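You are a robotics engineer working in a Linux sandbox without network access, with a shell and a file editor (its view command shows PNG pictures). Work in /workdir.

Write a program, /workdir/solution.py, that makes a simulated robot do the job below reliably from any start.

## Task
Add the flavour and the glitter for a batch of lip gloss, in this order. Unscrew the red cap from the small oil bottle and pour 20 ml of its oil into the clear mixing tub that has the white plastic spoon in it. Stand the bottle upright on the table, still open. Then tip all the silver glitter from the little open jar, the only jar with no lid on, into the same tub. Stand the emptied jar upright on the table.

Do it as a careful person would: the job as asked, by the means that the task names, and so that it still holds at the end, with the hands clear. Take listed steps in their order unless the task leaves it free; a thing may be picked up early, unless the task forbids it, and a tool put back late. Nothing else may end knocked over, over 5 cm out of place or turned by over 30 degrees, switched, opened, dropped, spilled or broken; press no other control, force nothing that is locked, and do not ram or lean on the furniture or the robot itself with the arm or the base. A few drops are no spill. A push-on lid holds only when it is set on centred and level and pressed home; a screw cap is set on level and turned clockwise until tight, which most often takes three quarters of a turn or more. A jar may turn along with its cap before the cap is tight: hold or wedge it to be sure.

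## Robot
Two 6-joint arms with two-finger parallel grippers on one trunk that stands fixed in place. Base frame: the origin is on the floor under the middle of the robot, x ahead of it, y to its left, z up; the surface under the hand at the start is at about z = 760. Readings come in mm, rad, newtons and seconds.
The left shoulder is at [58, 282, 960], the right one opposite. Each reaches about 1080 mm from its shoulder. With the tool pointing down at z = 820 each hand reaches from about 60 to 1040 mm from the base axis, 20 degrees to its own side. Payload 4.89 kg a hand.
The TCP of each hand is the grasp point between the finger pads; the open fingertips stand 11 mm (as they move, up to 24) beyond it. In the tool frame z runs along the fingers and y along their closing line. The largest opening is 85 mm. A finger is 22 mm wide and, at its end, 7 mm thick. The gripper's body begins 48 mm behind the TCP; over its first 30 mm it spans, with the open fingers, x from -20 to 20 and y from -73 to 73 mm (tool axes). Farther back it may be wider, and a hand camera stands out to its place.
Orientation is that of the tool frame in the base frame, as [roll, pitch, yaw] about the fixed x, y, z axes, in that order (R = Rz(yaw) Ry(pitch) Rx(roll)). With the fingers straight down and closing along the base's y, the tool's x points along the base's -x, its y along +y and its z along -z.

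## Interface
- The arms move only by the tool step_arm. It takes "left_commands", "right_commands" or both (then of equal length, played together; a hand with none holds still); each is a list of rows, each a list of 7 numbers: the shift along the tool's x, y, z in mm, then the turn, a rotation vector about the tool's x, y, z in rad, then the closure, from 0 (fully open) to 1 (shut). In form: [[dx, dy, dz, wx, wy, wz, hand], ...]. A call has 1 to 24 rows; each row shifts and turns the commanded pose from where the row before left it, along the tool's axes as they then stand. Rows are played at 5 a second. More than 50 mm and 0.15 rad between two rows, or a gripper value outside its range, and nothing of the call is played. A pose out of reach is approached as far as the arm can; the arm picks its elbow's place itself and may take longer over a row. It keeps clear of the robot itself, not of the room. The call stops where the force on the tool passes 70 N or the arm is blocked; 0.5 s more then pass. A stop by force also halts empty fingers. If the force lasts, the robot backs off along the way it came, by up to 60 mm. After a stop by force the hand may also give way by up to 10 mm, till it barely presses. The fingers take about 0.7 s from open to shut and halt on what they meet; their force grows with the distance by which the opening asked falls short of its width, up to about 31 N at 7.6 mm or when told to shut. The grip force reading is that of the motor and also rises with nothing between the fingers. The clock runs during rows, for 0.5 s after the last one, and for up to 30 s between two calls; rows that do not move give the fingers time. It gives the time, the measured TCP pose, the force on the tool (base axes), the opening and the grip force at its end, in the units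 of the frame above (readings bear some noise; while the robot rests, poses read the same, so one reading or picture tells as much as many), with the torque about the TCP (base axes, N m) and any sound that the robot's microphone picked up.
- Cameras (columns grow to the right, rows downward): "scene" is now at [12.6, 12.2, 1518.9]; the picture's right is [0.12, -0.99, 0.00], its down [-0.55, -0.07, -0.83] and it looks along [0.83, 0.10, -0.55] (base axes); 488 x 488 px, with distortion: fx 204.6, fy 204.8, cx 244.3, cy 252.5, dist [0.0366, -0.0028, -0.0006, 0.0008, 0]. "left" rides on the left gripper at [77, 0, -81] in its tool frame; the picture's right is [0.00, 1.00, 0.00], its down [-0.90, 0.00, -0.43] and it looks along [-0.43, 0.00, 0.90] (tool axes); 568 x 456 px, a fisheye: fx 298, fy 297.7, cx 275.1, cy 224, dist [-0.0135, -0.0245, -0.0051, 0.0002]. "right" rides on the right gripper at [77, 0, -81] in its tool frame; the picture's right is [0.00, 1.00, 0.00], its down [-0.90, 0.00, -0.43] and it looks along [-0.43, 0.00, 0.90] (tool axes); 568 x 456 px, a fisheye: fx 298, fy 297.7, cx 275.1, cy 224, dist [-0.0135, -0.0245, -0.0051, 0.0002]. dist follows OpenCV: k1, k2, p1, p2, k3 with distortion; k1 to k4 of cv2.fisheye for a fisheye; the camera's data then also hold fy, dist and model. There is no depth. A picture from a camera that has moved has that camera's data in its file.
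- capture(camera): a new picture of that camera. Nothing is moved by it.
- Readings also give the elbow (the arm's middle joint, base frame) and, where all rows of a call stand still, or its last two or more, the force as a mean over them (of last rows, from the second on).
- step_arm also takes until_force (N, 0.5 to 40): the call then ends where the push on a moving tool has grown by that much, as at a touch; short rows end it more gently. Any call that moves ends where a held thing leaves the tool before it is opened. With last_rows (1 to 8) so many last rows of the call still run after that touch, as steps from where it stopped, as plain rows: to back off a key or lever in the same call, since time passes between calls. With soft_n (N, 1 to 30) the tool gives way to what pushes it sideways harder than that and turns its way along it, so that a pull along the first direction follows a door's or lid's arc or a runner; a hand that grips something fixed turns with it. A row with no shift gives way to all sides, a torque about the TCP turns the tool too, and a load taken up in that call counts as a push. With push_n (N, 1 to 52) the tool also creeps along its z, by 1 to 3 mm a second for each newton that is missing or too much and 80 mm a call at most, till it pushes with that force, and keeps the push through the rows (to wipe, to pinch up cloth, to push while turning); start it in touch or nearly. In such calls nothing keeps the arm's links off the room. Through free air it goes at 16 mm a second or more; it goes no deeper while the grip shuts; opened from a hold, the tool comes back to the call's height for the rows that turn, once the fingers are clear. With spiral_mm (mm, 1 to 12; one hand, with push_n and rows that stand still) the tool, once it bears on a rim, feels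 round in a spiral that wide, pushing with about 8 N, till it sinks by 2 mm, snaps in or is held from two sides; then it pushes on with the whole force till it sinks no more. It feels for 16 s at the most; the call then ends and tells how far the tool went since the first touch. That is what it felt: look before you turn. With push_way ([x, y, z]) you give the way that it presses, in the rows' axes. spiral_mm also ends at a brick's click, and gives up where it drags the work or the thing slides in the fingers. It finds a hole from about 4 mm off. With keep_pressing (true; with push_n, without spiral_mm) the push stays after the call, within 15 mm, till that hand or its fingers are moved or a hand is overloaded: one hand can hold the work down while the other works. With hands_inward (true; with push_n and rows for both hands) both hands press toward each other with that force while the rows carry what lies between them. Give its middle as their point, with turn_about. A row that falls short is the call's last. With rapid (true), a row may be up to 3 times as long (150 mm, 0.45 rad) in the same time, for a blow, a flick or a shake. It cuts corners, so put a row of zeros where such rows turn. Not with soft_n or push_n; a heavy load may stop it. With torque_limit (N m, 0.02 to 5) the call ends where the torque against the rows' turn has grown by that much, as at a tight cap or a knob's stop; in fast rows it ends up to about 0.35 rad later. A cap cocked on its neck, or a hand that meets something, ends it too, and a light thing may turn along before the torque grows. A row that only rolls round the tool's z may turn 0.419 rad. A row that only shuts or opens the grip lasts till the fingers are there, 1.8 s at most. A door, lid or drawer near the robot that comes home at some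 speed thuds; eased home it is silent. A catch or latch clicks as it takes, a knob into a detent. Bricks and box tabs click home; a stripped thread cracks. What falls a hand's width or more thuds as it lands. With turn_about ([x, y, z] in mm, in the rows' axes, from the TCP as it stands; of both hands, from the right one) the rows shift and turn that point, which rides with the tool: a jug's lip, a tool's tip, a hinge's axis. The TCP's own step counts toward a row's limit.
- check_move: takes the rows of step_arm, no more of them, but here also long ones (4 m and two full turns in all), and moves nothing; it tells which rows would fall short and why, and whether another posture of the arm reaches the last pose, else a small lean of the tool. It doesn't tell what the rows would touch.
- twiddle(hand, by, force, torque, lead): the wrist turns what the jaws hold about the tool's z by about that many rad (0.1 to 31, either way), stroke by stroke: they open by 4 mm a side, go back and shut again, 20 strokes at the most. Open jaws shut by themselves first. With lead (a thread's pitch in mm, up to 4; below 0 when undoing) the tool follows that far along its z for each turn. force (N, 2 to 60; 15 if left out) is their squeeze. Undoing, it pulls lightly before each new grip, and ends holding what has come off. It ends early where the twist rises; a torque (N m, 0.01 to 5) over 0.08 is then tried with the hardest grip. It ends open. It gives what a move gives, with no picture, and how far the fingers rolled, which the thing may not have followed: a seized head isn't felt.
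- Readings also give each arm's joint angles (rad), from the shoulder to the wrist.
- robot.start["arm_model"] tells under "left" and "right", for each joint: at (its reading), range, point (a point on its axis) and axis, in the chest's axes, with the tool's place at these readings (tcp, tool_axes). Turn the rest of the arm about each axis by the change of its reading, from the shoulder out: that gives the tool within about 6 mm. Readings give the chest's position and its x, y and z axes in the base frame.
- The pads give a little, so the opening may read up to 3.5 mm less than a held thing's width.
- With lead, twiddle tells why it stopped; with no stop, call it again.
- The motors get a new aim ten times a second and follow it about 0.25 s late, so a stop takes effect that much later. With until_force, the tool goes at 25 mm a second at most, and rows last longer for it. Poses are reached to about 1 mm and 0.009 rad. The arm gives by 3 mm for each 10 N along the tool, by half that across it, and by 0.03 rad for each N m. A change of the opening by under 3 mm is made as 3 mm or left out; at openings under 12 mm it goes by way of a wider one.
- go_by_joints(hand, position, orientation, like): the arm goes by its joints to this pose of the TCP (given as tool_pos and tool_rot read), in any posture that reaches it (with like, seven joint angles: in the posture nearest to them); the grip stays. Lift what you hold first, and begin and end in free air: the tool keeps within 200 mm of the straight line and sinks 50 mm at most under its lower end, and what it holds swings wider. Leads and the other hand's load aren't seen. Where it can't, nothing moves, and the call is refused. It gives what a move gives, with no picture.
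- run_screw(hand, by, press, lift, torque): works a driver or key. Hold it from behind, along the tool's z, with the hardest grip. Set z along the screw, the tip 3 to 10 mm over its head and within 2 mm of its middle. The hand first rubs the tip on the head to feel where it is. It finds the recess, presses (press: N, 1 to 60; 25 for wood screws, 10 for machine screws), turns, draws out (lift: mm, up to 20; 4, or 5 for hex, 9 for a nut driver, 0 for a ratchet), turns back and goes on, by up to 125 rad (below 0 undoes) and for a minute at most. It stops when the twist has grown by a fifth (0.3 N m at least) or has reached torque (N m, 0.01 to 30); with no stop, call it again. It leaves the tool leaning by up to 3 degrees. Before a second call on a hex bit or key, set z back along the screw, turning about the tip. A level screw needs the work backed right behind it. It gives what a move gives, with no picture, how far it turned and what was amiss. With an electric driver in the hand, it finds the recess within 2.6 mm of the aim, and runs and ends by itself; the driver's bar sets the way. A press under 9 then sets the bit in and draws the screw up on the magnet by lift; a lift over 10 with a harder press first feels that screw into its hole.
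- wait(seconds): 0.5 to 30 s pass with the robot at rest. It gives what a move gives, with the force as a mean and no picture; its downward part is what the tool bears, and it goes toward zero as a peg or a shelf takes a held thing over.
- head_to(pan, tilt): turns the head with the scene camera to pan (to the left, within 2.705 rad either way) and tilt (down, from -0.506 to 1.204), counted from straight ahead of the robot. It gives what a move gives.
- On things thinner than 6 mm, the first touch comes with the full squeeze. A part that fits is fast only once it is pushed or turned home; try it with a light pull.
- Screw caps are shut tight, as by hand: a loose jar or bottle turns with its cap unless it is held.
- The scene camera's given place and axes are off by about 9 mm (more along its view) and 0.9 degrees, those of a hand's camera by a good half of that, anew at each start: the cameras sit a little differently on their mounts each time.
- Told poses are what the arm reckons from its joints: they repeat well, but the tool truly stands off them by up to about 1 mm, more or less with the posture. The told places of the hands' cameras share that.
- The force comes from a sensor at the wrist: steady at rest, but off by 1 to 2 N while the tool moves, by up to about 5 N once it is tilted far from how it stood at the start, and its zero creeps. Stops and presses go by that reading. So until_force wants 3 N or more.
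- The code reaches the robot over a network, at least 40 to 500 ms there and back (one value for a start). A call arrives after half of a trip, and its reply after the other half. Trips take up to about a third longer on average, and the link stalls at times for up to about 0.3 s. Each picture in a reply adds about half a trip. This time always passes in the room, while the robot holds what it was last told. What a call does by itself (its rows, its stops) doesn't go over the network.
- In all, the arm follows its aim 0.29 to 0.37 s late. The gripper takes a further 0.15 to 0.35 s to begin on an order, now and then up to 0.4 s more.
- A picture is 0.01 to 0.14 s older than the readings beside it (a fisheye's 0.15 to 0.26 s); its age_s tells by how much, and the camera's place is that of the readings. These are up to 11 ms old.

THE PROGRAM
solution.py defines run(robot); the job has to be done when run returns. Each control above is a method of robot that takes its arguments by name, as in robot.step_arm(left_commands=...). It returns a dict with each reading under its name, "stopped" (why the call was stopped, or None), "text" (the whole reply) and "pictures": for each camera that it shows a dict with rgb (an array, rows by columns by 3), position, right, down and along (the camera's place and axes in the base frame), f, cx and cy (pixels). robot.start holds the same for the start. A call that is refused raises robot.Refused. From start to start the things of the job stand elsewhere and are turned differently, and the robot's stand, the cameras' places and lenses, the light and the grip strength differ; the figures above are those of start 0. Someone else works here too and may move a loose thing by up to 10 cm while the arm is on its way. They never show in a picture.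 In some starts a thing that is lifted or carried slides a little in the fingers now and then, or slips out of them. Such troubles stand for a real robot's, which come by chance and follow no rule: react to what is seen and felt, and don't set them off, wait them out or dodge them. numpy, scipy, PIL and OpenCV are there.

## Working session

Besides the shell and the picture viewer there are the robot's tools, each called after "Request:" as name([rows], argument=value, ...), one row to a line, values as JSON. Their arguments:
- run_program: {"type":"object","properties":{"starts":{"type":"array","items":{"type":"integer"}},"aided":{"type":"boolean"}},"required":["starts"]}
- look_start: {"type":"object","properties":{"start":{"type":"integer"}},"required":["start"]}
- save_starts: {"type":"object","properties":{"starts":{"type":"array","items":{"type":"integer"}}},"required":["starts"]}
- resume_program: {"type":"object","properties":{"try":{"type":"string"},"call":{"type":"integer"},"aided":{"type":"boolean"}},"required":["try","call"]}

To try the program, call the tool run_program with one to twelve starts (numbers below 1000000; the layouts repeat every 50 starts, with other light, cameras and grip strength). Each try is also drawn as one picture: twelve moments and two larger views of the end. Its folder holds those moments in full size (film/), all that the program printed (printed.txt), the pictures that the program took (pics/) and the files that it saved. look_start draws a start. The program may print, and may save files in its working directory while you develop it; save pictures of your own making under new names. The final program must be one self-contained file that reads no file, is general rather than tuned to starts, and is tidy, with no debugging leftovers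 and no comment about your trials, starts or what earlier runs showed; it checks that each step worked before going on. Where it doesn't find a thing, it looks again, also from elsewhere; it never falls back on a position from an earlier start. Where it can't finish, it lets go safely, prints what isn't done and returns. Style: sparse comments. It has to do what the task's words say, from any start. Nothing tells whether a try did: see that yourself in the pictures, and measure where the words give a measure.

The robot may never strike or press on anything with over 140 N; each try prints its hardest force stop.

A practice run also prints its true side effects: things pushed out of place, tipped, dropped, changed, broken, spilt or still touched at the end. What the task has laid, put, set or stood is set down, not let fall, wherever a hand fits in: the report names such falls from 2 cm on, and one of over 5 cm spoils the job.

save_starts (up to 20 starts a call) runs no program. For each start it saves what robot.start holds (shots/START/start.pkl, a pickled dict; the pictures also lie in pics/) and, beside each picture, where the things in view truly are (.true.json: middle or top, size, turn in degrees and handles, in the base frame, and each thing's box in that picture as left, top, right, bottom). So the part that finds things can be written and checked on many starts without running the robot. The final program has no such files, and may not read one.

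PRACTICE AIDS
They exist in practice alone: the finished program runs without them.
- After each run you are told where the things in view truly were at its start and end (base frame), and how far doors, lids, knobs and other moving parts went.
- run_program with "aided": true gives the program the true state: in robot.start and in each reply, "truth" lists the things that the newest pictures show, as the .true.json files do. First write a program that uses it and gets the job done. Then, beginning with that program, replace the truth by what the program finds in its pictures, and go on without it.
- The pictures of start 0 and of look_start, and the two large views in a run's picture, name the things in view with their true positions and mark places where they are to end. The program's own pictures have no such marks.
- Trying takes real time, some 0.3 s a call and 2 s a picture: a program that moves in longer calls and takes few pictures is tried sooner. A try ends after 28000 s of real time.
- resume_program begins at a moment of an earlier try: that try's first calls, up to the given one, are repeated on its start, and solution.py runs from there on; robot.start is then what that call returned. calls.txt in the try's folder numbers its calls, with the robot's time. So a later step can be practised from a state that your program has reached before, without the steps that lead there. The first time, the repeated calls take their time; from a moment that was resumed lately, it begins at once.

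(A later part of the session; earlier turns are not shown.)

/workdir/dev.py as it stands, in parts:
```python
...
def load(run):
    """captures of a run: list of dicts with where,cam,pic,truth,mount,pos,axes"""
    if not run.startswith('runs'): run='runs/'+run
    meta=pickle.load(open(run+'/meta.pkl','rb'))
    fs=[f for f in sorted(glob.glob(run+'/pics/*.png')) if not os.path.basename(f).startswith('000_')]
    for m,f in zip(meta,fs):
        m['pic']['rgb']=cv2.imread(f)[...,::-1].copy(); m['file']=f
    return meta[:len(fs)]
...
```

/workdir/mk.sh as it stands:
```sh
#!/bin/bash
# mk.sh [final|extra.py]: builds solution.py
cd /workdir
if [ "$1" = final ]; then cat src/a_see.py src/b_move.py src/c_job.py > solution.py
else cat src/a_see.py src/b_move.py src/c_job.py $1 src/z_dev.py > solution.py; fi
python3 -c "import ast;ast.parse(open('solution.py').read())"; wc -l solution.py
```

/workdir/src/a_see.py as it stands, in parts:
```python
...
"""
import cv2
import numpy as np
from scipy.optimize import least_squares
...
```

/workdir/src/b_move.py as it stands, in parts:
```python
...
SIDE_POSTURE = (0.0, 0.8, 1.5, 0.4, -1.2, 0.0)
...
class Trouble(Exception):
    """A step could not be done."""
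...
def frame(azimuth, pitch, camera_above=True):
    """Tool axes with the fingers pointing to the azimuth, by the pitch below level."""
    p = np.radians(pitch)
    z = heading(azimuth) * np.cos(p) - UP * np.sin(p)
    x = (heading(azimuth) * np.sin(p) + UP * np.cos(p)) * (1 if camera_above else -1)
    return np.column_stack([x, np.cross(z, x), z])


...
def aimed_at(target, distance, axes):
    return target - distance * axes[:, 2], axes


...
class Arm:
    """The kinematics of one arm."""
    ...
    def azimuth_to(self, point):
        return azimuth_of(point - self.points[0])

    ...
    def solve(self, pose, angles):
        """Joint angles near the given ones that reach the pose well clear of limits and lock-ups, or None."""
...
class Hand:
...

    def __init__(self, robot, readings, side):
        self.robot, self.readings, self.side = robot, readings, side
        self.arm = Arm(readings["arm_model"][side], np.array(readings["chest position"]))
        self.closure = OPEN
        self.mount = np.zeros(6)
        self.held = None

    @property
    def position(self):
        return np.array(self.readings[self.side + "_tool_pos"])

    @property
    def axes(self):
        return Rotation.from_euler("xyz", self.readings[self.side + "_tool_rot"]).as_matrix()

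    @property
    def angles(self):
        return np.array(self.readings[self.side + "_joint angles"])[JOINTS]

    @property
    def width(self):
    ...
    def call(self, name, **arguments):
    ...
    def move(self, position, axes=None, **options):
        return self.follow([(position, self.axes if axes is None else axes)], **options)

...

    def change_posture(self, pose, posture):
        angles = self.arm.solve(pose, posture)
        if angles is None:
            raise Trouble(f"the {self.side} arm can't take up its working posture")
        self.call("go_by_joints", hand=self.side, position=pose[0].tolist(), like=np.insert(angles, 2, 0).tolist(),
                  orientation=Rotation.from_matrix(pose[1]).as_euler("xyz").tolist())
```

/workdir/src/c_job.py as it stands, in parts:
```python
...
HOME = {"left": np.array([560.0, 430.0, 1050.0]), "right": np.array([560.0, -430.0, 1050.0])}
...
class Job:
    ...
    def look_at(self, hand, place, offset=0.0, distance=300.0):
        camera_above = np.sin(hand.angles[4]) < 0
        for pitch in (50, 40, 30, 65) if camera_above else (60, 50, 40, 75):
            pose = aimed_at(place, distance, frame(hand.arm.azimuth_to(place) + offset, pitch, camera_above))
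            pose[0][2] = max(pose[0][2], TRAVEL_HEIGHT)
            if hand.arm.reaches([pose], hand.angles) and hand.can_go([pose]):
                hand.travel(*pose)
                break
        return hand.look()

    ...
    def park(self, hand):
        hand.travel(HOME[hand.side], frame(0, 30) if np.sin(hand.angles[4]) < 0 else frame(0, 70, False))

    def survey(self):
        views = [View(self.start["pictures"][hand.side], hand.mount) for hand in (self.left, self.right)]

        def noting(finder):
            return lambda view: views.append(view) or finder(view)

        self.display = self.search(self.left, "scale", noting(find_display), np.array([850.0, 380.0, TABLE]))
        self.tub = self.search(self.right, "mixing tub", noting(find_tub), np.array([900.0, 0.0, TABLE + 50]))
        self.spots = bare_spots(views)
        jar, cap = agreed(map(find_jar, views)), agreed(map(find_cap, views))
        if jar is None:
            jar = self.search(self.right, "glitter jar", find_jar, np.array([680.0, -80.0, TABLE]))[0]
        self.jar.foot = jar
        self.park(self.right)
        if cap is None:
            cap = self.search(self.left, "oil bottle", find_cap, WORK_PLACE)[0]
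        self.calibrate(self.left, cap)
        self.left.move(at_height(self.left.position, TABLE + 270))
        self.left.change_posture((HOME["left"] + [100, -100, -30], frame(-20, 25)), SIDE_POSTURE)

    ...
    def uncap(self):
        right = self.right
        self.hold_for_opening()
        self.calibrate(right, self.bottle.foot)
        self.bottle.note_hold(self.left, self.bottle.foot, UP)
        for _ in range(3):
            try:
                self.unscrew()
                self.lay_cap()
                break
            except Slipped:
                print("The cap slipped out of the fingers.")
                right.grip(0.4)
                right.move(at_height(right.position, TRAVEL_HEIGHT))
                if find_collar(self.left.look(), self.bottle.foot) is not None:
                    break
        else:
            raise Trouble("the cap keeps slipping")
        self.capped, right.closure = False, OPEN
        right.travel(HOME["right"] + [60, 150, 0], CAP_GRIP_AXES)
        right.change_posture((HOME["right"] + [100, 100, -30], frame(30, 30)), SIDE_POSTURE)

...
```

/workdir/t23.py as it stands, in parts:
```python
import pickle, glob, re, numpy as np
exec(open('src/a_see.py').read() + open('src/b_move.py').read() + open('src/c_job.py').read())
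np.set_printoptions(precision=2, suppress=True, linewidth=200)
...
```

View /workdir/runs/022_start617/film.png

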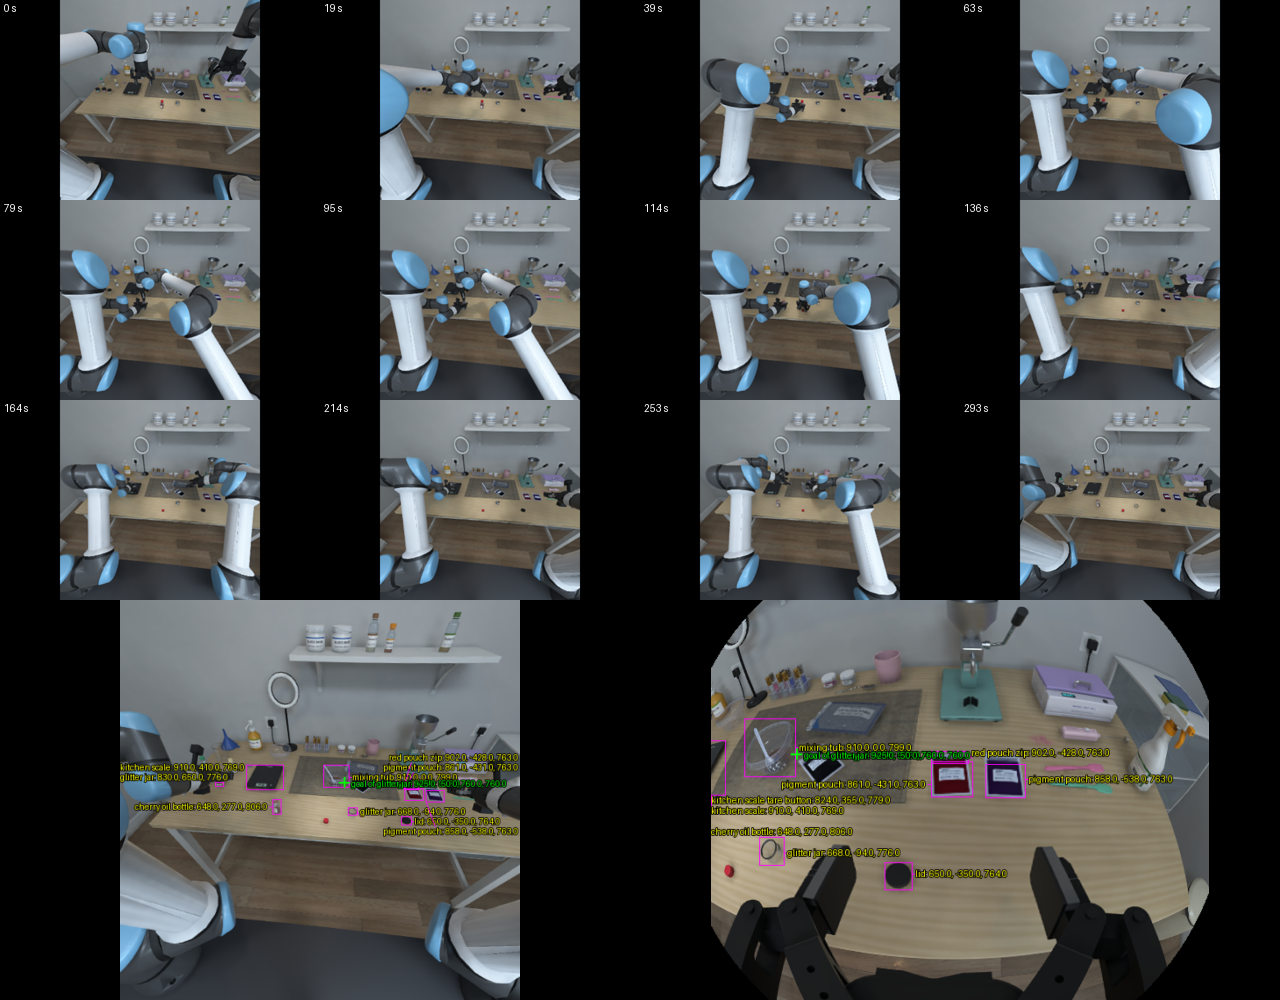

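```bash
cd /workdir && python3 - <<'EOF'
def sub(path, old, new):
    s = open(path).read()
    assert s.count(old) == 1, (path, old[:60], s.count(old))
    open(path, 'w').write(s.replace(old, new))
B, C = 'src/b_move.py', 'src/c_job.py'
s = open(B).read()
s = s[:s.index('    def change_posture')] + '''    def take_side_posture(self):
        """Swings the wrist over in free air, so that the camera is above the fingers."""
        outward = 1 if self.side == "left" else -1
        for x, y, azimuth in ((560, 550, 20), (660, 430, 40), (660, 330, 20), (560, 330, 40)):
            position, axes = np.array([x, outward * y, 1020.0]), frame(-outward * azimuth, 25)
            like = np.insert(self.arm.solve((position, axes), SIDE_POSTURE), 2, 0)
            with suppress(Trouble):
                self.call("go_by_joints", hand=self.side, position=position.tolist(), like=like.tolist(),
                          orientation=Rotation.from_matrix(axes).as_euler("xyz").tolist())
            if self.camera_above:
                self.move(np.array([660, outward * 330, 1020.0]), frame(-outward * 25, 25))
                return
        raise Trouble(f"the {self.side} arm can't take up its working posture")
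'''
open(B, 'w').write(s)
sub(B, '''    @property
    def width(self):''', '''    @property
    def camera_above(self):
        return np.sin(self.angles[4]) < 0

    @property
    def width(self):''')
sub('src/a_see.py', 'import cv2\n', 'from contextlib import suppress\n\nimport cv2\n')
sub(C, '''        camera_above = np.sin(hand.angles[4]) < 0
        for pitch in (50, 40, 30, 65) if camera_above else (60, 50, 40, 75):
            pose = aimed_at(place, distance, frame(hand.arm.azimuth_to(place) + offset, pitch, camera_above))
''', '''        for pitch in (50, 40, 30, 65) if hand.camera_above else (60, 50, 40, 75):
            pose = aimed_at(place, distance, frame(hand.arm.azimuth_to(place) + offset, pitch, hand.camera_above))
''')
sub(C, "frame(0, 30) if np.sin(hand.angles[4]) < 0 else", "frame(0, 30) if hand.camera_above else")
sub(C, '''self.left.change_posture((HOME["left"] + [100, -100, -30], frame(-20, 25)), SIDE_POSTURE)''', "self.left.take_side_posture()")
sub(C, '''right.change_posture((HOME["right"] + [100, 100, -30], frame(30, 30)), SIDE_POSTURE)''', "right.take_side_posture()")
EOF
cat > t25.py <<'EOF'
from t23 import *
for f in sorted(glob.glob('shots/*/start.pkl'))[:30:5]:
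    st = pickle.load(open(f, 'rb'))
    for side, o in (('left', 1), ('right', -1)):
        arm = Arm(st['arm_model'][side], np.array(st['chest position']))
        print(f, side, [None if (a := arm.solve((np.array([x, o * y, 1020.0]), frame(-o * az, 25)), SIDE_POSTURE)) is None else round(a[4], 2) for x, y, az in ((560, 550, 20), (660, 430, 40), (660, 330, 20), (560, 330, 40), (660, 330, 25))], st['chest position'], np.round(st[side + '_joint angles'], 2))
EOF
python3 t25.py | sed 's/np.float64//g'; ./mk.sh
```

```text
shots/0/start.pkl left [(-0.49), (-0.49), (-0.98), (-0.53), (-0.88)] [-0.1, 0.1, 960.0] [ 0.02 -0.01  0.    1.59  1.58  1.57  0.02]
shots/0/start.pkl right [(-0.49), (-0.49), (-0.98), (-0.53), (-0.88)] [-0.1, 0.1, 960.0] [0.25 0.08 0.   1.39 1.47 1.57 0.25]
shots/13/start.pkl left [(-0.49), (-0.49), (-0.98), (-0.53), (-0.88)] [-0.0, -0.1, 959.9] [0.   0.04 0.   1.52 1.55 1.57 0.  ]
shots/13/start.pkl right [(-0.49), (-0.49), (-0.98), (-0.53), (-0.88)] [-0.0, -0.1, 959.9] [0.02 0.2  0.   1.41 1.61 1.57 0.02]
shots/18/start.pkl left [(-0.49), (-0.49), (-0.98), (-0.53), (-0.88)] [0.1, -0.3, 959.9] [-0.01 -0.01  0.    1.49  1.48  1.57 -0.01]
shots/18/start.pkl right [(-0.49), (-0.49), (-0.98), (-0.53), (-0.88)] [0.1, -0.3, 959.9] [0.27 0.1  0.   1.44 1.54 1.57 0.27]
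shots/22/start.pkl left [(-0.49), (-0.49), (-0.98), (-0.53), (-0.88)] [0.0, 0.1, 960.1] [0.08 0.08 0.   1.49 1.57 1.57 0.08]
shots/22/start.pkl right [(-0.49), (-0.49), (-0.98), (-0.53), (-0.88)] [0.0, 0.1, 960.1] [-0.07  0.16  0.    1.41  1.57  1.57 -0.08]
shots/27/start.pkl left [(-0.49), (-0.49), (-0.98), (-0.53), (-0.88)] [-0.1, -0.1, 960.0] [0.07 0.04 0.   1.57 1.61 1.57 0.07]
shots/27/start.pkl right [(-0.49), (-0.49), (-0.98), (-0.53), (-0.88)] [-0.1, -0.1, 960.0] [ 0.39 -0.    0.    1.47  1.46  1.57  0.39]
shots/5/start.pkl left [(-0.49), (-0.49), (-0.98), (-0.53), (-0.88)] [-0.0, -0.0, 959.8] [-0.07  0.19  0.    1.41  1.6   1.57 -0.07]
shots/5/start.pkl right [(-0.49), (-0.49), (-0.98), (-0.53), (-0.88)] [-0.0, -0.0, 959.8] [0.29 0.12 0.   1.42 1.54 1.57 0.29]
1189 solution.py
```

Request:
run_program(starts=[516,150,251,352,453,554,655,756,858,959,1060,1161])

```text
start 516: the program ran to its end; ended at 244 s after 160 calls; force stops 0; side effects: none; picture: runs/023_start516/film.png
truly, at the start (base frame, mm): cherry oil bottle middle [707.0, 275.0, 806.0], turned 93.0 degrees; mixing tub middle [960.0, -50.0, 799.0], turned -76.0 degrees; glitter jar middle [750.0, -30.0, 776.0], turned 100.0 degrees; lid middle [707.0, 275.0, 849.0], turned 93.0 degrees
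truly, at the end (base frame, mm): cherry oil bottle middle [649.0, 278.0, 806.0], turned 91.0 degrees; mixing tub middle [960.0, -50.0, 799.0], turned -76.0 degrees; work table top [975.0, -100.0, 760.0], turned -90.0 degrees; glitter jar middle [704.0, -52.0, 776.0], turned 99.0 degrees; lid middle [700.0, -400.0, 764.0], turned -90.0 degrees; kitchen scale tare button middle [874.0, 305.0, 779.0], slid to -0.0 (shut 0.0, open 2.0); lid middle [880.0, 600.0, 791.0], turned -87.0 degrees; pigment pouch middle [911.0, -481.0, 763.0], turned -86.0 degrees
truly, parts that move: kitchen scale tare button slides from 0 (shut) to 2 (open) mm: -0 at the start, -0 to -0 on the way, -0 at the end; blue pouch zip turns from 0 (shut) to 70 (open) degrees: -0 at the start, -0 to -0 on the way, -0 at the end; red pouch zip turns from 0 (shut) to 70 (open) degrees: -0 at the start, -0 to -0 on the way, -0 at the end; oil pump slides from 0 (shut) to 13 (open) mm: -0 at the start, -0 to -0 on the way, -0 at the end; purple pouch zip turns from 0 (shut) to 70 (open) degrees: -0 at the start, -0 to -0 on the way, -0 at the end
Oil poured: 20 g by the scale, about 22 ml.
Done.
t 244.1 weights 51 31 tilt 92.61290322580646

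start 150: the program ran to its end; ended at 233 s after 160 calls; force stops 0; side effects: none; picture: runs/023_start150/film.png
truly, at the start (base frame, mm): cherry oil bottle middle [692.0, 234.0, 806.0], turned 11.0 degrees; mixing tub middle [910.0, 50.0, 799.0], turned -76.0 degrees; work table top [925.0, 0.0, 760.0], turned -90.0 degrees; glitter jar middle [663.0, -7.0, 776.0], turned -74.0 degrees; lid middle [692.0, 234.0, 849.0], turned 11.0 degrees; lid middle [650.0, -300.0, 764.0], turned -90.0 degrees; kitchen scale tare button middle [824.0, 405.0, 779.0], slid to -0.0 (shut 0.0, open 2.0)
truly, at the end (base frame, mm): cherry oil bottle middle [651.0, 278.0, 806.0], turned -2.0 degrees; mixing tub middle [910.0, 50.0, 799.0], turned -76.0 degrees; work table top [925.0, 0.0, 760.0], turned -90.0 degrees; glitter jar middle [609.0, 15.0, 776.0], turned -70.0 degrees; lid middle [650.0, -300.0, 764.0], turned -90.0 degrees; kitchen scale tare button middle [824.0, 405.0, 779.0], slid to -0.0 (shut 0.0, open 2.0); pigment pouch middle [858.0, -488.0, 763.0], turned -93.0 degrees; lid middle [596.0, -130.0, 767.0], turned 28.0 degrees; pigment pouch middle [861.0, -381.0, 763.0], turned -86.0 degrees; purple pouch zip middle [900.0, -490.0, 763.0], turned to -0.0 degrees (shut 0.0, open 70.0); kitchen scale middle [910.0, 460.0, 769.0], turned -90.0 degrees; red pouch zip middle [902.0, -378.0, 763.0], turned to -0.0 degrees (shut 0.0, open 70.0)
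truly, parts that move: kitchen scale tare button slides from 0 (shut) to 2 (open) mm: -0 at the start, -0 to -0 on the way, -0 at the end; blue pouch zip turns from 0 (shut) to 70 (open) degrees: -0 at the start, -0 to -0 on the way, -0 at the end; purple pouch zip turns from 0 (shut) to 70 (open) degrees: -0 at the start, -0 to -0 on the way, -0 at the end; red pouch zip turns from 0 (shut) to 70 (open) degrees: -0 at the start, -0 to -0 on the way, -0 at the end; alcohol spray trigger turns from 0 (shut) to 20 (open) degrees: -0 at the start, -0 to -0 on the way, -0 at the end; oil pump slides from 0 (shut) to 13 (open) mm: -0 at the start, -0 to -0 on the way, -0 at the end
Oil poured: 19 g by the scale, about 21 ml.
Done.
t 233.2 weights 51 32 tilt 92.61290322580646

start 251: the program ran to its end; ended at 302 s after 170 calls; force stops 0; side effects: none; picture: runs/023_start251/film.png
truly, at the start (base frame, mm): cherry oil bottle middle [753.0, -6.0, 806.0], turned 82.0 degrees; mixing tub middle [910.0, 50.0, 799.0], turned -76.0 degrees; work table top [925.0, 0.0, 760.0], turned -90.0 degrees; glitter jar middle [677.0, -68.0, 776.0], turned 121.0 degrees; lid middle [650.0, -300.0, 764.0], turned -90.0 degrees; pigment pouch middle [861.0, -381.0, 763.0], turned -86.0 degrees; lid middle [753.0, -6.0, 849.0], turned 82.0 degrees; red pouch zip middle [902.0, -378.0, 763.0], turned to -0.0 degrees (shut 0.0, open 70.0); pigment pouch middle [858.0, -488.0, 763.0], turned -93.0 degrees
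truly, at the end (base frame, mm): cherry oil bottle middle [652.0, 279.0, 806.0], turned 55.0 degrees; mixing tub middle [910.0, 50.0, 799.0], turned -76.0 degrees; work table top [925.0, 0.0, 760.0], turned -90.0 degrees; glitter jar middle [729.0, -81.0, 776.0], turned 118.0 degrees; lid middle [650.0, -300.0, 764.0], turned -90.0 degrees; kitchen scale tare button middle [824.0, 405.0, 779.0], slid to -0.0 (shut 0.0, open 2.0); pigment pouch middle [858.0, -488.0, 763.0], turned -93.0 degrees; pigment pouch middle [861.0, -381.0, 763.0], turned -86.0 degrees; kitchen scale middle [910.0, 460.0, 769.0], turned -90.0 degrees; purple pouch zip middle [900.0, -490.0, 763.0], turned to -0.0 degrees (shut 0.0, open 70.0); red pouch zip middle [902.0, -378.0, 763.0], turned to -0.0 degrees (shut 0.0, open 70.0)
truly, parts that move: red pouch zip turns from 0 (shut) to 70 (open) degrees: -0 at the start, -0 to -0 on the way, -0 at the end; kitchen scale tare button slides from 0 (shut) to 2 (open) mm: -0 at the start, -0 to -0 on the way, -0 at the end; blue pouch zip turns from 0 (shut) to 70 (open) degrees: -0 at the start, -0 to -0 on the way, -0 at the end; purple pouch zip turns from 0 (shut) to 70 (open) degrees: -0 at the start, -0 to -0 on the way, -0 at the end; alcohol spray trigger turns from 0 (shut) to 20 (open) degrees: -0 at the start, -0 to -0 on the way, -0 at the end; oil pump slides from 0 (shut) to 13 (open) mm: -0 at the start, -0 to -0 on the way, -0 at the end
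Trying again: the left hand lost what it held.
Oil poured: 19 g by the scale, about 21 ml.
Done.
t 301.7 weights 50 31 tilt 93.3

start 352: the program ran to its end; ended at 265 s after 164 calls; force stops 0; side effects: none; picture: runs/023_start352/film.png
truly, at the start (base frame, mm): cherry oil bottle middle [640.0, 288.0, 806.0], turned -58.0 degrees; mixing tub middle [860.0, 50.0, 799.0], turned -76.0 degrees; work table top [875.0, 0.0, 760.0], turned -90.0 degrees; glitter jar middle [691.0, -179.0, 776.0], turned -131.0 degrees; lid middle [640.0, 288.0, 849.0], turned -58.0 degrees; kitchen scale tare button middle [774.0, 405.0, 779.0], slid to -0.0 (shut 0.0, open 2.0); lid middle [600.0, -300.0, 764.0], turned -90.0 degrees; kitchen scale middle [860.0, 460.0, 769.0], turned -90.0 degrees
truly, at the end (base frame, mm): cherry oil bottle middle [669.0, 253.0, 806.0], turned -68.0 degrees; mixing tub middle [860.0, 50.0, 799.0], turned -76.0 degrees; work table top [875.0, 0.0, 760.0], turned -90.0 degrees; glitter jar middle [670.0, -136.0, 776.0], turned -129.0 degrees; lid middle [600.0, -300.0, 764.0], turned -90.0 degrees; kitchen scale tare button middle [774.0, 405.0, 779.0], slid to -0.0 (shut 0.0, open 2.0); pigment pouch middle [808.0, -488.0, 763.0], turned -93.0 degrees; pigment pouch middle [811.0, -381.0, 763.0], turned -86.0 degrees; kitchen scale middle [860.0, 460.0, 769.0], turned -90.0 degrees; purple pouch zip middle [850.0, -490.0, 763.0], turned to -0.0 degrees (shut 0.0, open 70.0); red pouch zip middle [852.0, -378.0, 763.0], turned to -0.0 degrees (shut 0.0, open 70.0); mini spatula middle [780.0, -657.0, 763.0], turned -95.0 degrees; lid middle [890.0, 660.0, 849.0], turned -81.0 degrees
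truly, parts that move: kitchen scale tare button slides from 0 (shut) to 2 (open) mm: -0 at the start, -0 to -0 on the way, -0 at the end; blue pouch zip turns from 0 (shut) to 70 (open) degrees: -0 at the start, -0 to -0 on the way, -0 at the end; purple pouch zip turns from 0 (shut) to 70 (open) degrees: -0 at the start, -0 to -0 on the way, -0 at the end; red pouch zip turns from 0 (shut) to 70 (open) degrees: -0 at the start, -0 to -0 on the way, -0 at the end; alcohol spray trigger turns from 0 (shut) to 20 (open) degrees: -0 at the start, -0 to -0 on the way, -0 at the end; filler lever turns from 0 (shut) to 50 (open) degrees: -0 at the start, -0 to -0 on the way, -0 at the end; oil pump slides from 0 (shut) to 13 (open) mm: -0 at the start, -0 to -0 on the way, -0 at the end
Oil poured: 19 g by the scale, about 21 ml.
Done.
t 264.9 weights 50 31 tilt 93.3

start 453: the program ran to its end; ended at 238 s after 160 calls; force stops 0; side effects: none; picture: runs/023_start453/film.png
truly, at the start (base frame, mm): cherry oil bottle middle [767.0, 382.0, 806.0], turned 177.0 degrees; mixing tub middle [910.0, 50.0, 799.0], turned -76.0 degrees; work table top [925.0, 0.0, 760.0], turned -90.0 degrees; glitter jar middle [667.0, -9.0, 776.0], turned 123.0 degrees; lid middle [767.0, 382.0, 849.0], turned 177.0 degrees; kitchen scale tare button middle [824.0, 405.0, 779.0], slid to -0.0 (shut 0.0, open 2.0); lid middle [650.0, -300.0, 764.0], turned -90.0 degrees
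truly, at the end (base frame, mm): cherry oil bottle middle [650.0, 279.0, 806.0], turned 151.0 degrees; mixing tub middle [910.0, 50.0, 799.0], turned -76.0 degrees; work table top [925.0, 0.0, 760.0], turned -90.0 degrees; glitter jar middle [622.0, -34.0, 776.0], turned 124.0 degrees; lid middle [650.0, -300.0, 764.0], turned -90.0 degrees; kitchen scale tare button middle [824.0, 405.0, 779.0], slid to -0.0 (shut 0.0, open 2.0); pigment pouch middle [858.0, -488.0, 763.0], turned -93.0 degrees; pigment pouch middle [861.0, -381.0, 763.0], turned -86.0 degrees; lid middle [560.0, 85.0, 767.0], turned -178.0 degrees; kitchen scale middle [910.0, 460.0, 769.0], turned -90.0 degrees; purple pouch zip middle [900.0, -490.0, 763.0], turned to -0.0 degrees (shut 0.0, open 70.0); red pouch zip middle [902.0, -378.0, 763.0], turned to -0.0 degrees (shut 0.0, open 70.0)
truly, parts that move: kitchen scale tare button slides from 0 (shut) to 2 (open) mm: -0 at the start, -0 to -0 on the way, -0 at the end; blue pouch zip turns from 0 (shut) to 70 (open) degrees: -0 at the start, -0 to -0 on the way, -0 at the end; purple pouch zip turns from 0 (shut) to 70 (open) degrees: -0 at the start, -0 to -0 on the way, -0 at the end; red pouch zip turns from 0 (shut) to 70 (open) degrees: -0 at the start, -0 to -0 on the way, -0 at the end; alcohol spray trigger turns from 0 (shut) to 20 (open) degrees: -0 at the start, -0 to -0 on the way, -0 at the end; oil pump slides from 0 (shut) to 13 (open) mm: -0 at the start, -0 to -0 on the way, -0 at the end
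Oil poured: 19 g by the scale, about 21 ml.
Done.
t 237.8 weights 51 32 tilt 92.61290322580646

start 554: the program ran to its end; ended at 247 s after 159 calls; force stops 0; side effects: none; picture: runs/023_start554/film.png
truly, at the start (base frame, mm): cherry oil bottle middle [647.0, 87.0, 806.0], turned -174.0 degrees; mixing tub middle [910.0, 0.0, 799.0], turned -76.0 degrees; work table top [925.0, -50.0, 760.0], turned -90.0 degrees; glitter jar middle [752.0, 16.0, 776.0], turned -23.0 degrees; lid middle [647.0, 87.0, 849.0], turned -174.0 degrees
truly, at the end (base frame, mm): cherry oil bottle middle [654.0, 277.0, 806.0], turned -166.0 degrees; mixing tub middle [910.0, 0.0, 799.0], turned -76.0 degrees; work table top [925.0, -50.0, 760.0], turned -90.0 degrees; glitter jar middle [704.0, -52.0, 776.0], turned -25.0 degrees; lid middle [650.0, -350.0, 764.0], turned -90.0 degrees; kitchen scale tare button middle [824.0, 355.0, 779.0], slid to -0.0 (shut 0.0, open 2.0); pigment pouch middle [861.0, -431.0, 763.0], turned -86.0 degrees; pigment pouch middle [858.0, -538.0, 763.0], turned -93.0 degrees; red pouch zip middle [902.0, -428.0, 763.0], turned to -0.0 degrees (shut 0.0, open 70.0); kitchen scale middle [910.0, 410.0, 769.0], turned -90.0 degrees
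truly, parts that move: kitchen scale tare button slides from 0 (shut) to 2 (open) mm: -0 at the start, -0 to -0 on the way, -0 at the end; blue pouch zip turns from 0 (shut) to 70 (open) degrees: -0 at the start, -0 to -0 on the way, -0 at the end; red pouch zip turns from 0 (shut) to 70 (open) degrees: -0 at the start, -0 to -0 on the way, -0 at the end; purple pouch zip turns from 0 (shut) to 70 (open) degrees: -0 at the start, -0 to -0 on the way, -0 at the end; alcohol spray trigger turns from 0 (shut) to 20 (open) degrees: -0 at the start, -0 to -0 on the way, -0 at the end; oil pump slides from 0 (shut) to 13 (open) mm: -0 at the start, -0 to -0 on the way, -0 at the end
Oil poured: 19 g by the scale, about 21 ml.
Done.
t 247.4 weights 49 30 tilt 94.05

start 655: the program ran to its end; ended at 283 s after 189 calls; force stops 0; side effects: none; picture: runs/023_start655/film.png
truly, at the start (base frame, mm): cherry oil bottle middle [514.0, 336.0, 806.0], turned 21.0 degrees; mixing tub middle [860.0, 0.0, 799.0], turned -76.0 degrees; work table top [875.0, -50.0, 760.0], turned -90.0 degrees; glitter jar middle [517.0, -116.0, 776.0], turned -144.0 degrees; lid middle [514.0, 336.0, 849.0], turned 21.0 degrees
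truly, at the end (base frame, mm): cherry oil bottle middle [650.0, 278.0, 806.0], turned 0.0 degrees; mixing tub middle [860.0, 0.0, 799.0], turned -76.0 degrees; work table top [875.0, -50.0, 760.0], turned -90.0 degrees; glitter jar middle [549.0, -172.0, 776.0], turned -149.0 degrees; lid middle [600.0, -350.0, 764.0], turned -90.0 degrees; kitchen scale tare button middle [774.0, 355.0, 779.0], slid to -0.0 (shut 0.0, open 2.0); pigment pouch middle [811.0, -431.0, 763.0], turned -86.0 degrees; pigment pouch middle [808.0, -538.0, 763.0], turned -93.0 degrees; lid middle [780.0, 650.0, 791.0], turned -87.0 degrees; kitchen scale middle [860.0, 410.0, 769.0], turned -90.0 degrees; red pouch zip middle [853.0, -428.0, 763.0], turned to -0.0 degrees (shut 0.0, open 70.0); purple pouch zip middle [850.0, -540.0, 763.0], turned to -0.0 degrees (shut 0.0, open 70.0); lid middle [897.0, 624.0, 849.0], turned -84.0 degrees
truly, parts that move: kitchen scale tare button slides from 0 (shut) to 2 (open) mm: -0 at the start, -0 to -0 on the way, -0 at the end; blue pouch zip turns from 0 (shut) to 70 (open) degrees: -0 at the start, -0 to -0 on the way, -0 at the end; red pouch zip turns from 0 (shut) to 70 (open) degrees: -0 at the start, -0 to -0 on the way, -0 at the end; purple pouch zip turns from 0 (shut) to 70 (open) degrees: -0 at the start, -0 to -0 on the way, -0 at the end; alcohol spray trigger turns from 0 (shut) to 20 (open) degrees: -0 at the start, -0 to -0 on the way, -0 at the end; oil pump slides from 0 (shut) to 13 (open) mm: -0 at the start, -0 to -0 on the way, -0 at the end
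Oil poured: 19 g by the scale, about 21 ml.
Done.
t 282.6 weights 51 32 tilt 92.61290322580646

start 756: the program ran to its end; ended at 281 s after 187 calls; force stops 0; side effects: none; picture: runs/023_start756/film.png
truly, at the start (base frame, mm): cherry oil bottle middle [801.0, -38.0, 806.0], turned 178.0 degrees; mixing tub middle [960.0, 0.0, 799.0], turned -76.0 degrees; work table top [975.0, -50.0, 760.0], turned -90.0 degrees; glitter jar middle [741.0, 28.0, 776.0], turned 156.0 degrees
truly, at the end (base frame, mm): cherry oil bottle middle [653.0, 278.0, 806.0], turned -173.0 degrees; mixing tub middle [960.0, 0.0, 799.0], turned -76.0 degrees; work table top [975.0, -50.0, 760.0], turned -90.0 degrees; glitter jar middle [723.0, -21.0, 776.0], turned 154.0 degrees; lid middle [700.0, -350.0, 764.0], turned -90.0 degrees; kitchen scale tare button middle [874.0, 355.0, 779.0], slid to -0.0 (shut 0.0, open 2.0); pigment pouch middle [911.0, -431.0, 763.0], turned -86.0 degrees
truly, parts that move: kitchen scale tare button slides from 0 (shut) to 2 (open) mm: -0 at the start, -0 to -0 on the way, -0 at the end; blue pouch zip turns from 0 (shut) to 70 (open) degrees: -0 at the start, -0 to -0 on the way, -0 at the end; red pouch zip turns from 0 (shut) to 70 (open) degrees: -0 at the start, -0 to -0 on the way, -0 at the end; purple pouch zip turns from 0 (shut) to 70 (open) degrees: -0 at the start, -0 to -0 on the way, -0 at the end; oil pump slides from 0 (shut) to 13 (open) mm: -0 at the start, -0 to -0 on the way, -0 at the end
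Oil poured: 18 g by the scale, about 20 ml.
Done.
t 281.0 weights 50 32 tilt 93.3

start 858: the program ran to its end; ended at 243 s after 160 calls; force stops 0; side effects: none; picture: runs/023_start858/film.png
truly, at the start (base frame, mm): cherry oil bottle middle [770.0, 231.0, 806.0], turned -132.0 degrees; mixing tub middle [960.0, 0.0, 799.0], turned -76.0 degrees; work table top [975.0, -50.0, 760.0], turned -90.0 degrees; glitter jar middle [604.0, 13.0, 776.0], turned 78.0 degrees; lid middle [770.0, 231.0, 849.0], turned -132.0 degrees
truly, at the end (base frame, mm): cherry oil bottle middle [653.0, 278.0, 806.0], turned -141.0 degrees; mixing tub middle [960.0, 0.0, 799.0], turned -76.0 degrees; work table top [975.0, -50.0, 760.0], turned -90.0 degrees; glitter jar middle [604.0, 76.0, 776.0], turned 82.0 degrees; lid middle [700.0, -350.0, 764.0], turned -90.0 degrees; kitchen scale tare button middle [874.0, 355.0, 779.0], slid to -0.0 (shut 0.0, open 2.0); pigment pouch middle [911.0, -431.0, 763.0], turned -86.0 degrees
truly, parts that move: kitchen scale tare button slides from 0 (shut) to 2 (open) mm: -0 at the start, -0 to -0 on the way, -0 at the end; blue pouch zip turns from 0 (shut) to 70 (open) degrees: -0 at the start, -0 to -0 on the way, -0 at the end; red pouch zip turns from 0 (shut) to 70 (open) degrees: -0 at the start, -0 to -0 on the way, -0 at the end; purple pouch zip turns from 0 (shut) to 70 (open) degrees: -0 at the start, -0 to -0 on the way, -0 at the end; oil pump slides from 0 (shut) to 13 (open) mm: -0 at the start, -0 to -0 on the way, -0 at the end
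Oil poured: 19 g by the scale, about 21 ml.
Done.
t 243.5 weights 50 31 tilt 93.3

start 959: the program ran to its end; ended at 247 s after 160 calls; force stops 0; side effects: none; picture: runs/023_start959/film.png
truly, at the start (base frame, mm): cherry oil bottle middle [530.0, -65.0, 806.0], turned -82.0 degrees; mixing tub middle [860.0, 0.0, 799.0], turned -76.0 degrees; work table top [875.0, -50.0, 760.0], turned -90.0 degrees; glitter jar middle [602.0, -241.0, 776.0], turned -119.0 degrees; lid middle [530.0, -65.0, 849.0], turned -82.0 degrees; lid middle [600.0, -350.0, 764.0], turned -90.0 degrees; pigment pouch middle [839.0, -140.0, 768.0], turned -42.0 degrees; pigment pouch middle [811.0, -431.0, 763.0], turned -86.0 degrees; red pouch zip middle [852.0, -428.0, 763.0], turned to -0.0 degrees (shut 0.0, open 70.0); blue pouch zip middle [867.0, -109.0, 768.0], turned to -0.0 degrees (shut 0.0, open 70.0)
truly, at the end (base frame, mm): cherry oil bottle middle [652.0, 278.0, 806.0], turned -60.0 degrees; mixing tub middle [860.0, 0.0, 799.0], turned -76.0 degrees; work table top [875.0, -50.0, 760.0], turned -90.0 degrees; glitter jar middle [579.0, -197.0, 776.0], turned -112.0 degrees; lid middle [600.0, -350.0, 764.0], turned -90.0 degrees; kitchen scale tare button middle [774.0, 355.0, 779.0], slid to -0.0 (shut 0.0, open 2.0); pigment pouch middle [811.0, -431.0, 763.0], turned -86.0 degrees; pigment pouch middle [808.0, -538.0, 763.0], turned -93.0 degrees; lid middle [780.0, 650.0, 791.0], turned -87.0 degrees; kitchen scale middle [860.0, 410.0, 769.0], turned -90.0 degrees; red pouch zip middle [852.0, -428.0, 763.0], turned to -0.0 degrees (shut 0.0, open 70.0); purple pouch zip middle [850.0, -540.0, 763.0], turned to -0.0 degrees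 (shut 0.0, open 70.0)
truly, parts that move: red pouch zip turns from 0 (shut) to 70 (open) degrees: -0 at the start, -0 to -0 on the way, -0 at the end; blue pouch zip turns from 0 (shut) to 70 (open) degrees: -0 at the start, -0 to -0 on the way, -0 at the end; kitchen scale tare button slides from 0 (shut) to 2 (open) mm: -0 at the start, -0 to -0 on the way, -0 at the end; purple pouch zip turns from 0 (shut) to 70 (open) degrees: -0 at the start, -0 to -0 on the way, -0 at the end; alcohol spray trigger turns from 0 (shut) to 20 (open) degrees: -0 at the start, -0 to -0 on the way, -0 at the end; oil pump slides from 0 (shut) to 13 (open) mm: -0 at the start, -0 to -0 on the way, -0 at the end
Oil poured: 19 g by the scale, about 21 ml.
Done.
t 247.4 weights 50 31 tilt 93.3

start 1060: the program ran to its end; ended at 286 s after 160 calls; force stops 0; side effects: none; picture: runs/023_start1060/film.png
truly, at the start (base frame, mm): cherry oil bottle middle [691.0, 181.0, 806.0], turned 105.0 degrees; mixing tub middle [910.0, -50.0, 799.0], turned -76.0 degrees; work table top [925.0, -100.0, 760.0], turned -90.0 degrees; glitter jar middle [661.0, -164.0, 776.0], turned 129.0 degrees; lid middle [691.0, 181.0, 849.0], turned 105.0 degrees; lid middle [650.0, -400.0, 764.0], turned -90.0 degrees
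truly, at the end (base frame, mm): cherry oil bottle middle [651.0, 278.0, 806.0], turned 110.0 degrees; mixing tub middle [910.0, -50.0, 799.0], turned -76.0 degrees; work table top [925.0, -100.0, 760.0], turned -90.0 degrees; glitter jar middle [674.0, -110.0, 776.0], turned 132.0 degrees; lid middle [650.0, -400.0, 764.0], turned -90.0 degrees; kitchen scale tare button middle [824.0, 305.0, 779.0], slid to -0.0 (shut 0.0, open 2.0); lid middle [830.0, 600.0, 791.0], turned -87.0 degrees; pigment pouch middle [861.0, -481.0, 763.0], turned -86.0 degrees; glitter jar middle [830.0, 600.0, 776.0], turned -87.0 degrees; pigment pouch middle [858.0, -588.0, 763.0], turned -93.0 degrees; lid middle [940.0, 560.0, 849.0], turned -81.0 degrees; red pouch zip middle [902.0, -478.0, 763.0], turned to -0.0 degrees (shut 0.0, open 70.0)
truly, parts that move: kitchen scale tare button slides from 0 (shut) to 2 (open) mm: -0 at the start, -0 to -0 on the way, -0 at the end; blue pouch zip turns from 0 (shut) to 70 (open) degrees: -0 at the start, -0 to -0 on the way, -0 at the end; purple pouch zip turns from 0 (shut) to 70 (open) degrees: -0 at the start, -0 to -0 on the way, -0 at the end; red pouch zip turns from 0 (shut) to 70 (open) degrees: -0 at the start, -0 to -0 on the way, -0 at the end; oil pump slides from 0 (shut) to 13 (open) mm: -0 at the start, -0 to -0 on the way, -0 at the end
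Oil poured: 19 g by the scale, about 21 ml.
Done.
t 285.6 weights 50 31 tilt 93.3

start 1161: the program ran to its end; ended at 294 s after 170 calls; force stops 0; side effects: none; picture: runs/023_start1161/film.png
truly, at the start (base frame, mm): cherry oil bottle middle [695.0, 348.0, 806.0], turned -141.0 degrees; mixing tub middle [910.0, 0.0, 799.0], turned -76.0 degrees; work table top [925.0, -50.0, 760.0], turned -90.0 degrees; glitter jar middle [737.0, 88.0, 776.0], turned 134.0 degrees; lid middle [695.0, 348.0, 849.0], turned -141.0 degrees
truly, at the end (base frame, mm): cherry oil bottle middle [650.0, 278.0, 806.0], turned -155.0 degrees; mixing tub middle [910.0, 0.0, 799.0], turned -76.0 degrees; work table top [925.0, -50.0, 760.0], turned -90.0 degrees; glitter jar middle [747.0, 151.0, 776.0], turned 122.0 degrees; lid middle [650.0, -350.0, 764.0], turned -90.0 degrees; kitchen scale tare button middle [824.0, 355.0, 779.0], slid to -0.0 (shut 0.0, open 2.0); pigment pouch middle [861.0, -431.0, 763.0], turned -86.0 degrees; pigment pouch middle [858.0, -538.0, 763.0], turned -93.0 degrees; kitchen scale middle [910.0, 410.0, 769.0], turned -90.0 degrees; red pouch zip middle [903.0, -428.0, 763.0], turned to -0.0 degrees (shut 0.0, open 70.0)
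truly, parts that move: kitchen scale tare button slides from 0 (shut) to 2 (open) mm: -0 at the start, -0 to -0 on the way, -0 at the end; blue pouch zip turns from 0 (shut) to 70 (open) degrees: -0 at the start, -0 to -0 on the way, -0 at the end; red pouch zip turns from 0 (shut) to 70 (open) degrees: -0 at the start, -0 to -0 on the way, -0 at the end; purple pouch zip turns from 0 (shut) to 70 (open) degrees: -0 at the start, -0 to -0 on the way, -0 at the end; alcohol spray trigger turns from 0 (shut) to 20 (open) degrees: -0 at the start, -0 to -0 on the way, -0 at the end; oil pump slides from 0 (shut) to 13 (open) mm: -0 at the start, -0 to -0 on the way, -0 at the end
Oil poured: 19 g by the scale, about 21 ml.
Done.
t 294.1 weights 51 32 tilt 92.61290322580646
```

```bash
cd /workdir && grep -a -v "^     =\|PIC\|unscrew>grip\|unscrew>roll\|unscrew>move" runs/023_start655/log.txt | cut -c1-130 | sed -n '10,200p' | grep -a "pour_oil\|stand_bottle" | sed 's/pour_oil>//'
```

```text
116.0 l weigh>travel n6 [629.2, 268.8, 930.5] w35.2 F[-0.9, -1.1, 0.7] 
118.7 l weigh>stand>hover>travel n8 [856.3, 411.0, 863.1] w35.2 F[-0.9, -0.8, 1.2] 
120.4 l weigh>stand>move n2 [857.9, 409.5, 846.0] w35.2 F[-0.4, -0.8, 1.4] 
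123.5 l weigh>stand>touch_down>move n20 [858.1, 409.4, 822.8] w35.2 F[-0.2, -1.6, 2.5] stopped in row 12 (left hand): the
125.3 l weigh>release>grip n1 [858.0, 409.4, 822.6] w85.2 F[-0.4, -1.6, 1.3] 
127.1 l weigh>release>move n5 [724.4, 421.3, 861.6] w85.2 F[-1.3, -0.8, 1.2] 
128.6 l come_over_tub>take>close_in>move n1 [724.3, 411.9, 864.2] w85.2 F[-0.6, 0.0, 1.7] 
130.5 l come_over_tub>take>close_in>move n4 [811.0, 410.8, 837.3] w85.2 F[-1.7, -0.5, 1.3] 
132.1 l come_over_tub>take>close_in>move n3 [859.0, 409.9, 822.5] w85.2 F[-2.1, -1.6, 0.7] 
134.2 l come_over_tub>take>grip n1 [859.1, 410.3, 822.9] w35.2 F[-2.4, -1.3, 1.5] 
136.4 r come_over_tub>watch_tub>look_at>travel n6 [770.7, -167.8, 990.7] w85.2 F[0.2, -0.4, 0.4] 
140.5 l come_over_tub>travel n13 [861.4, 6.3, 908.9] w34.4 F[-0.1, -1.4, -0.1] 
143.3 r come_over_tub>park>travel n8 [560.8, -430.0, 1050.3] w85.2 F[1.0, 0.7, 1.3] 
148.0 l come_over_tub>take>stand>hover>travel n17 [854.3, 620.4, 866.1] w34.0 F[-2.0, -0.2, 1.2] 
149.5 l come_over_tub>take>stand>move n1 [858.4, 620.5, 854.6] w34.0 F[-1.9, -1.2, 1.5] 
152.5 l come_over_tub>take>stand>touch_down>move n21 [858.3, 620.5, 830.3] w34.0 F[-2.1, -0.5, 3.0] stopped in row 12 (le
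154.3 l come_over_tub>take>release>grip n1 [858.3, 620.5, 830.2] w85.2 F[-2.3, -0.5, 2.2] 
156.1 l come_over_tub>take>release>move n5 [728.5, 587.5, 871.7] w85.2 F[-2.1, -0.5, 1.7] 
157.8 l come_over_tub>take>close_in>move n2 [725.7, 588.1, 846.4] w85.2 F[-1.2, -1.5, 1.8] 
159.7 l come_over_tub>take>close_in>move n4 [807.7, 608.5, 819.7] w85.2 F[-2.6, -0.7, 1.5] 
161.4 l come_over_tub>take>close_in>move n3 [856.9, 621.2, 804.6] w85.2 F[-2.2, -0.2, 1.7] 
163.5 l come_over_tub>take>grip n1 [856.9, 621.2, 804.9] w34.4 F[-1.9, -0.4, 2.2] 
166.2 r come_over_tub>watch_tub>look_at>travel n8 [772.6, -168.0, 990.3] w85.2 F[0.1, -0.1, 0.9] 
171.3 l come_over_tub>travel n18 [860.4, 4.8, 906.8] w34.4 F[1.0, -1.1, -0.2] 
174.3 l come_over_tub n8 [877.7, 33.4, 906.7] w34.4 F[0.2, -2.0, -1.2] 
178.9 l pour_oil n16 [886.6, 39.6, 918.7] w34.4 F[-0.2, -1.8, -0.5] 
179.9 l move n1 [886.5, 39.6, 918.4] w34.4 F[0.3, -1.8, -0.3] 
187.6 l wait n0 [886.5, 39.6, 918.5] w34.4 F[0.3, -1.7, -0.4] 
191.4 l pour_oil n15 [861.9, 6.7, 910.0] w34.4 F[-0.2, -1.0, -0.9] 
194.1 l weigh>travel n9 [617.8, 269.9, 929.7] w34.4 F[0.2, -1.2, 0.7] 
196.9 l weigh>stand>hover>travel n9 [860.6, 411.5, 863.3] w34.4 F[-0.8, -0.8, 2.0] 
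198.7 l weigh>stand>move n2 [859.8, 409.9, 847.2] w34.4 F[0.3, -0.7, 1.3] 
201.7 l weigh>stand>touch_down>move n20 [860.3, 410.2, 823.3] w34.4 F[-0.2, -1.1, 3.8] stopped in row 12 (left hand): the
203.7 l weigh>release>grip n1 [860.2, 410.2, 823.2] w84.8 F[-0.5, -1.1, 2.5] 
205.6 l weigh>release>move n5 [726.2, 421.4, 862.6] w84.8 F[-0.2, -1.5, 0.8] 
208.2 r stand_bottle>park>travel n8 [559.1, -429.9, 1049.0] w85.2 F[0.6, 0.9, 1.5] 
209.4 l stand_bottle>put_down>take>close_in>move n1 [724.2, 412.6, 864.9] w84.8 F[-1.2, -0.4, 1.3] 
211.3 l stand_bottle>put_down>take>close_in>move n4 [812.2, 411.2, 836.7] w84.8 F[-1.1, -1.6, 2.3] 
212.7 l stand_bottle>put_down>take>close_in>move n2 [860.0, 410.7, 822.7] w84.8 F[-0.8, -0.8, 1.6] 
215.5 l stand_bottle>put_down>take>grip n1 [859.3, 410.8, 823.2] w34.8 F[-1.0, -1.7, 1.7] 
218.7 l stand_bottle>put_down>stand>hover>travel n11 [649.7, 277.9, 846.2] w34.8 F[-0.2, -0.5, 1.0] 
220.4 l stand_bottle>put_down>stand>move n2 [649.8, 277.9, 829.5] w34.4 F[-0.8, -1.7, 1.6] 
223.3 l stand_bottle>put_down>stand>touch_down>move n20 [650.6, 277.8, 807.1] w34.4 F[-0.2, -1.0, 3.2] stopped in row 11 (left han
225.1 l stand_bottle>put_down>release>grip n1 [650.5, 277.8, 807.0] w85.2 F[-0.4, -1.0, 1.7] 
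226.9 l stand_bottle>put_down>release>move n5 [519.7, 309.6, 847.4] w85.2 F[-0.3, -1.6, 0.7] 
229.2 l stand_bottle>park>travel n6 [559.4, 429.7, 1049.6] w85.2 F[-0.4, -0.2, 1.0] 
```

```bash
cd /workdir && for s in 756 1161 352; do echo == $s; grep -a -v "^     =\|PIC\|unscrew>grip\|unscrew>roll\|unscrew>move" runs/023_start$s/log.txt | grep -a "take>stand>touch\|search\|take>release>move" | cut -c1-130; grep -a -c "close_in" runs/023_start$s/log.txt; done; grep -a -h "take>stand>touch" runs/02[23]_*/log.txt runs/01[89]_*/log.txt | cut -c1-130; grep -a "None" runs/02[23]_*/log.txt | grep -a -v "find_cap\|find_jar" | cut -c1-100
```

```text
== 756
2.6 l survey>search>look_at>travel n8 [700.2, 387.9, 1020.3] w85.1 F[0.5, -0.2, 0.6] 
5.6 r survey>search>look_at>travel n8 [765.5, -67.2, 1069.2] w85.1 F[0.4, -0.7, -0.5] 
46.6 l uncap>hold_for_opening>take>stand>touch_down>move n20 [793.6, -105.6, 804.9] w35.6 F[-0.2, -0.1, 1.3] stopped in row 13 (le
50.4 l uncap>hold_for_opening>take>release>move n5 [702.6, -40.6, 889.0] w84.8 F[-0.2, 0.2, -0.6] 
30
== 1161
2.3 l survey>search>look_at>travel n5 [699.4, 388.0, 1020.7] w85.3 F[-0.4, -0.1, 0.5] 
5.9 r survey>search>look_at>travel n7 [765.8, -67.0, 1069.8] w85.3 F[-1.3, 0.2, 0.3] 
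24
== 352
1.9 l survey>search>look_at>travel n4 [700.1, 387.2, 1020.3] w85.1 F[-0.6, -1.0, 1.1] 
4.7 r survey>search>look_at>travel n6 [766.1, -67.4, 1069.8] w85.1 F[-0.2, 0.2, 0.7] 
27
45.6 l uncap>hold_for_opening>take>stand>touch_down>move n21 [620.0, -94.2, 805.5] w34.8 F[-0.2, 1.5, 0.2] stopped in row 13 (left
152.5 l pour_oil>come_over_tub>take>stand>touch_down>move n21 [858.3, 620.5, 830.3] w34.0 F[-2.1, -0.5, 3.0] stopped in row 12 (le
46.6 l uncap>hold_for_opening>take>stand>touch_down>move n20 [793.6, -105.6, 804.9] w35.6 F[-0.2, -0.1, 1.3] stopped in row 13 (le
44.2 IN[1 0 0]t0 l uncap>unscrew>hold_for_opening>take>stand>touch_down>move n15 [638.5, -130.0, 805.7] w34.7 F[-2.2, -0.7, 2.4] s
53.0 IN[2 0 0]t0 l uncap>unscrew>hold_for_opening>take>stand>touch_down>move n15 [703.9, 104.3, 805.7] w35.2 F[-0.1, -3.1, 0.8] st
```

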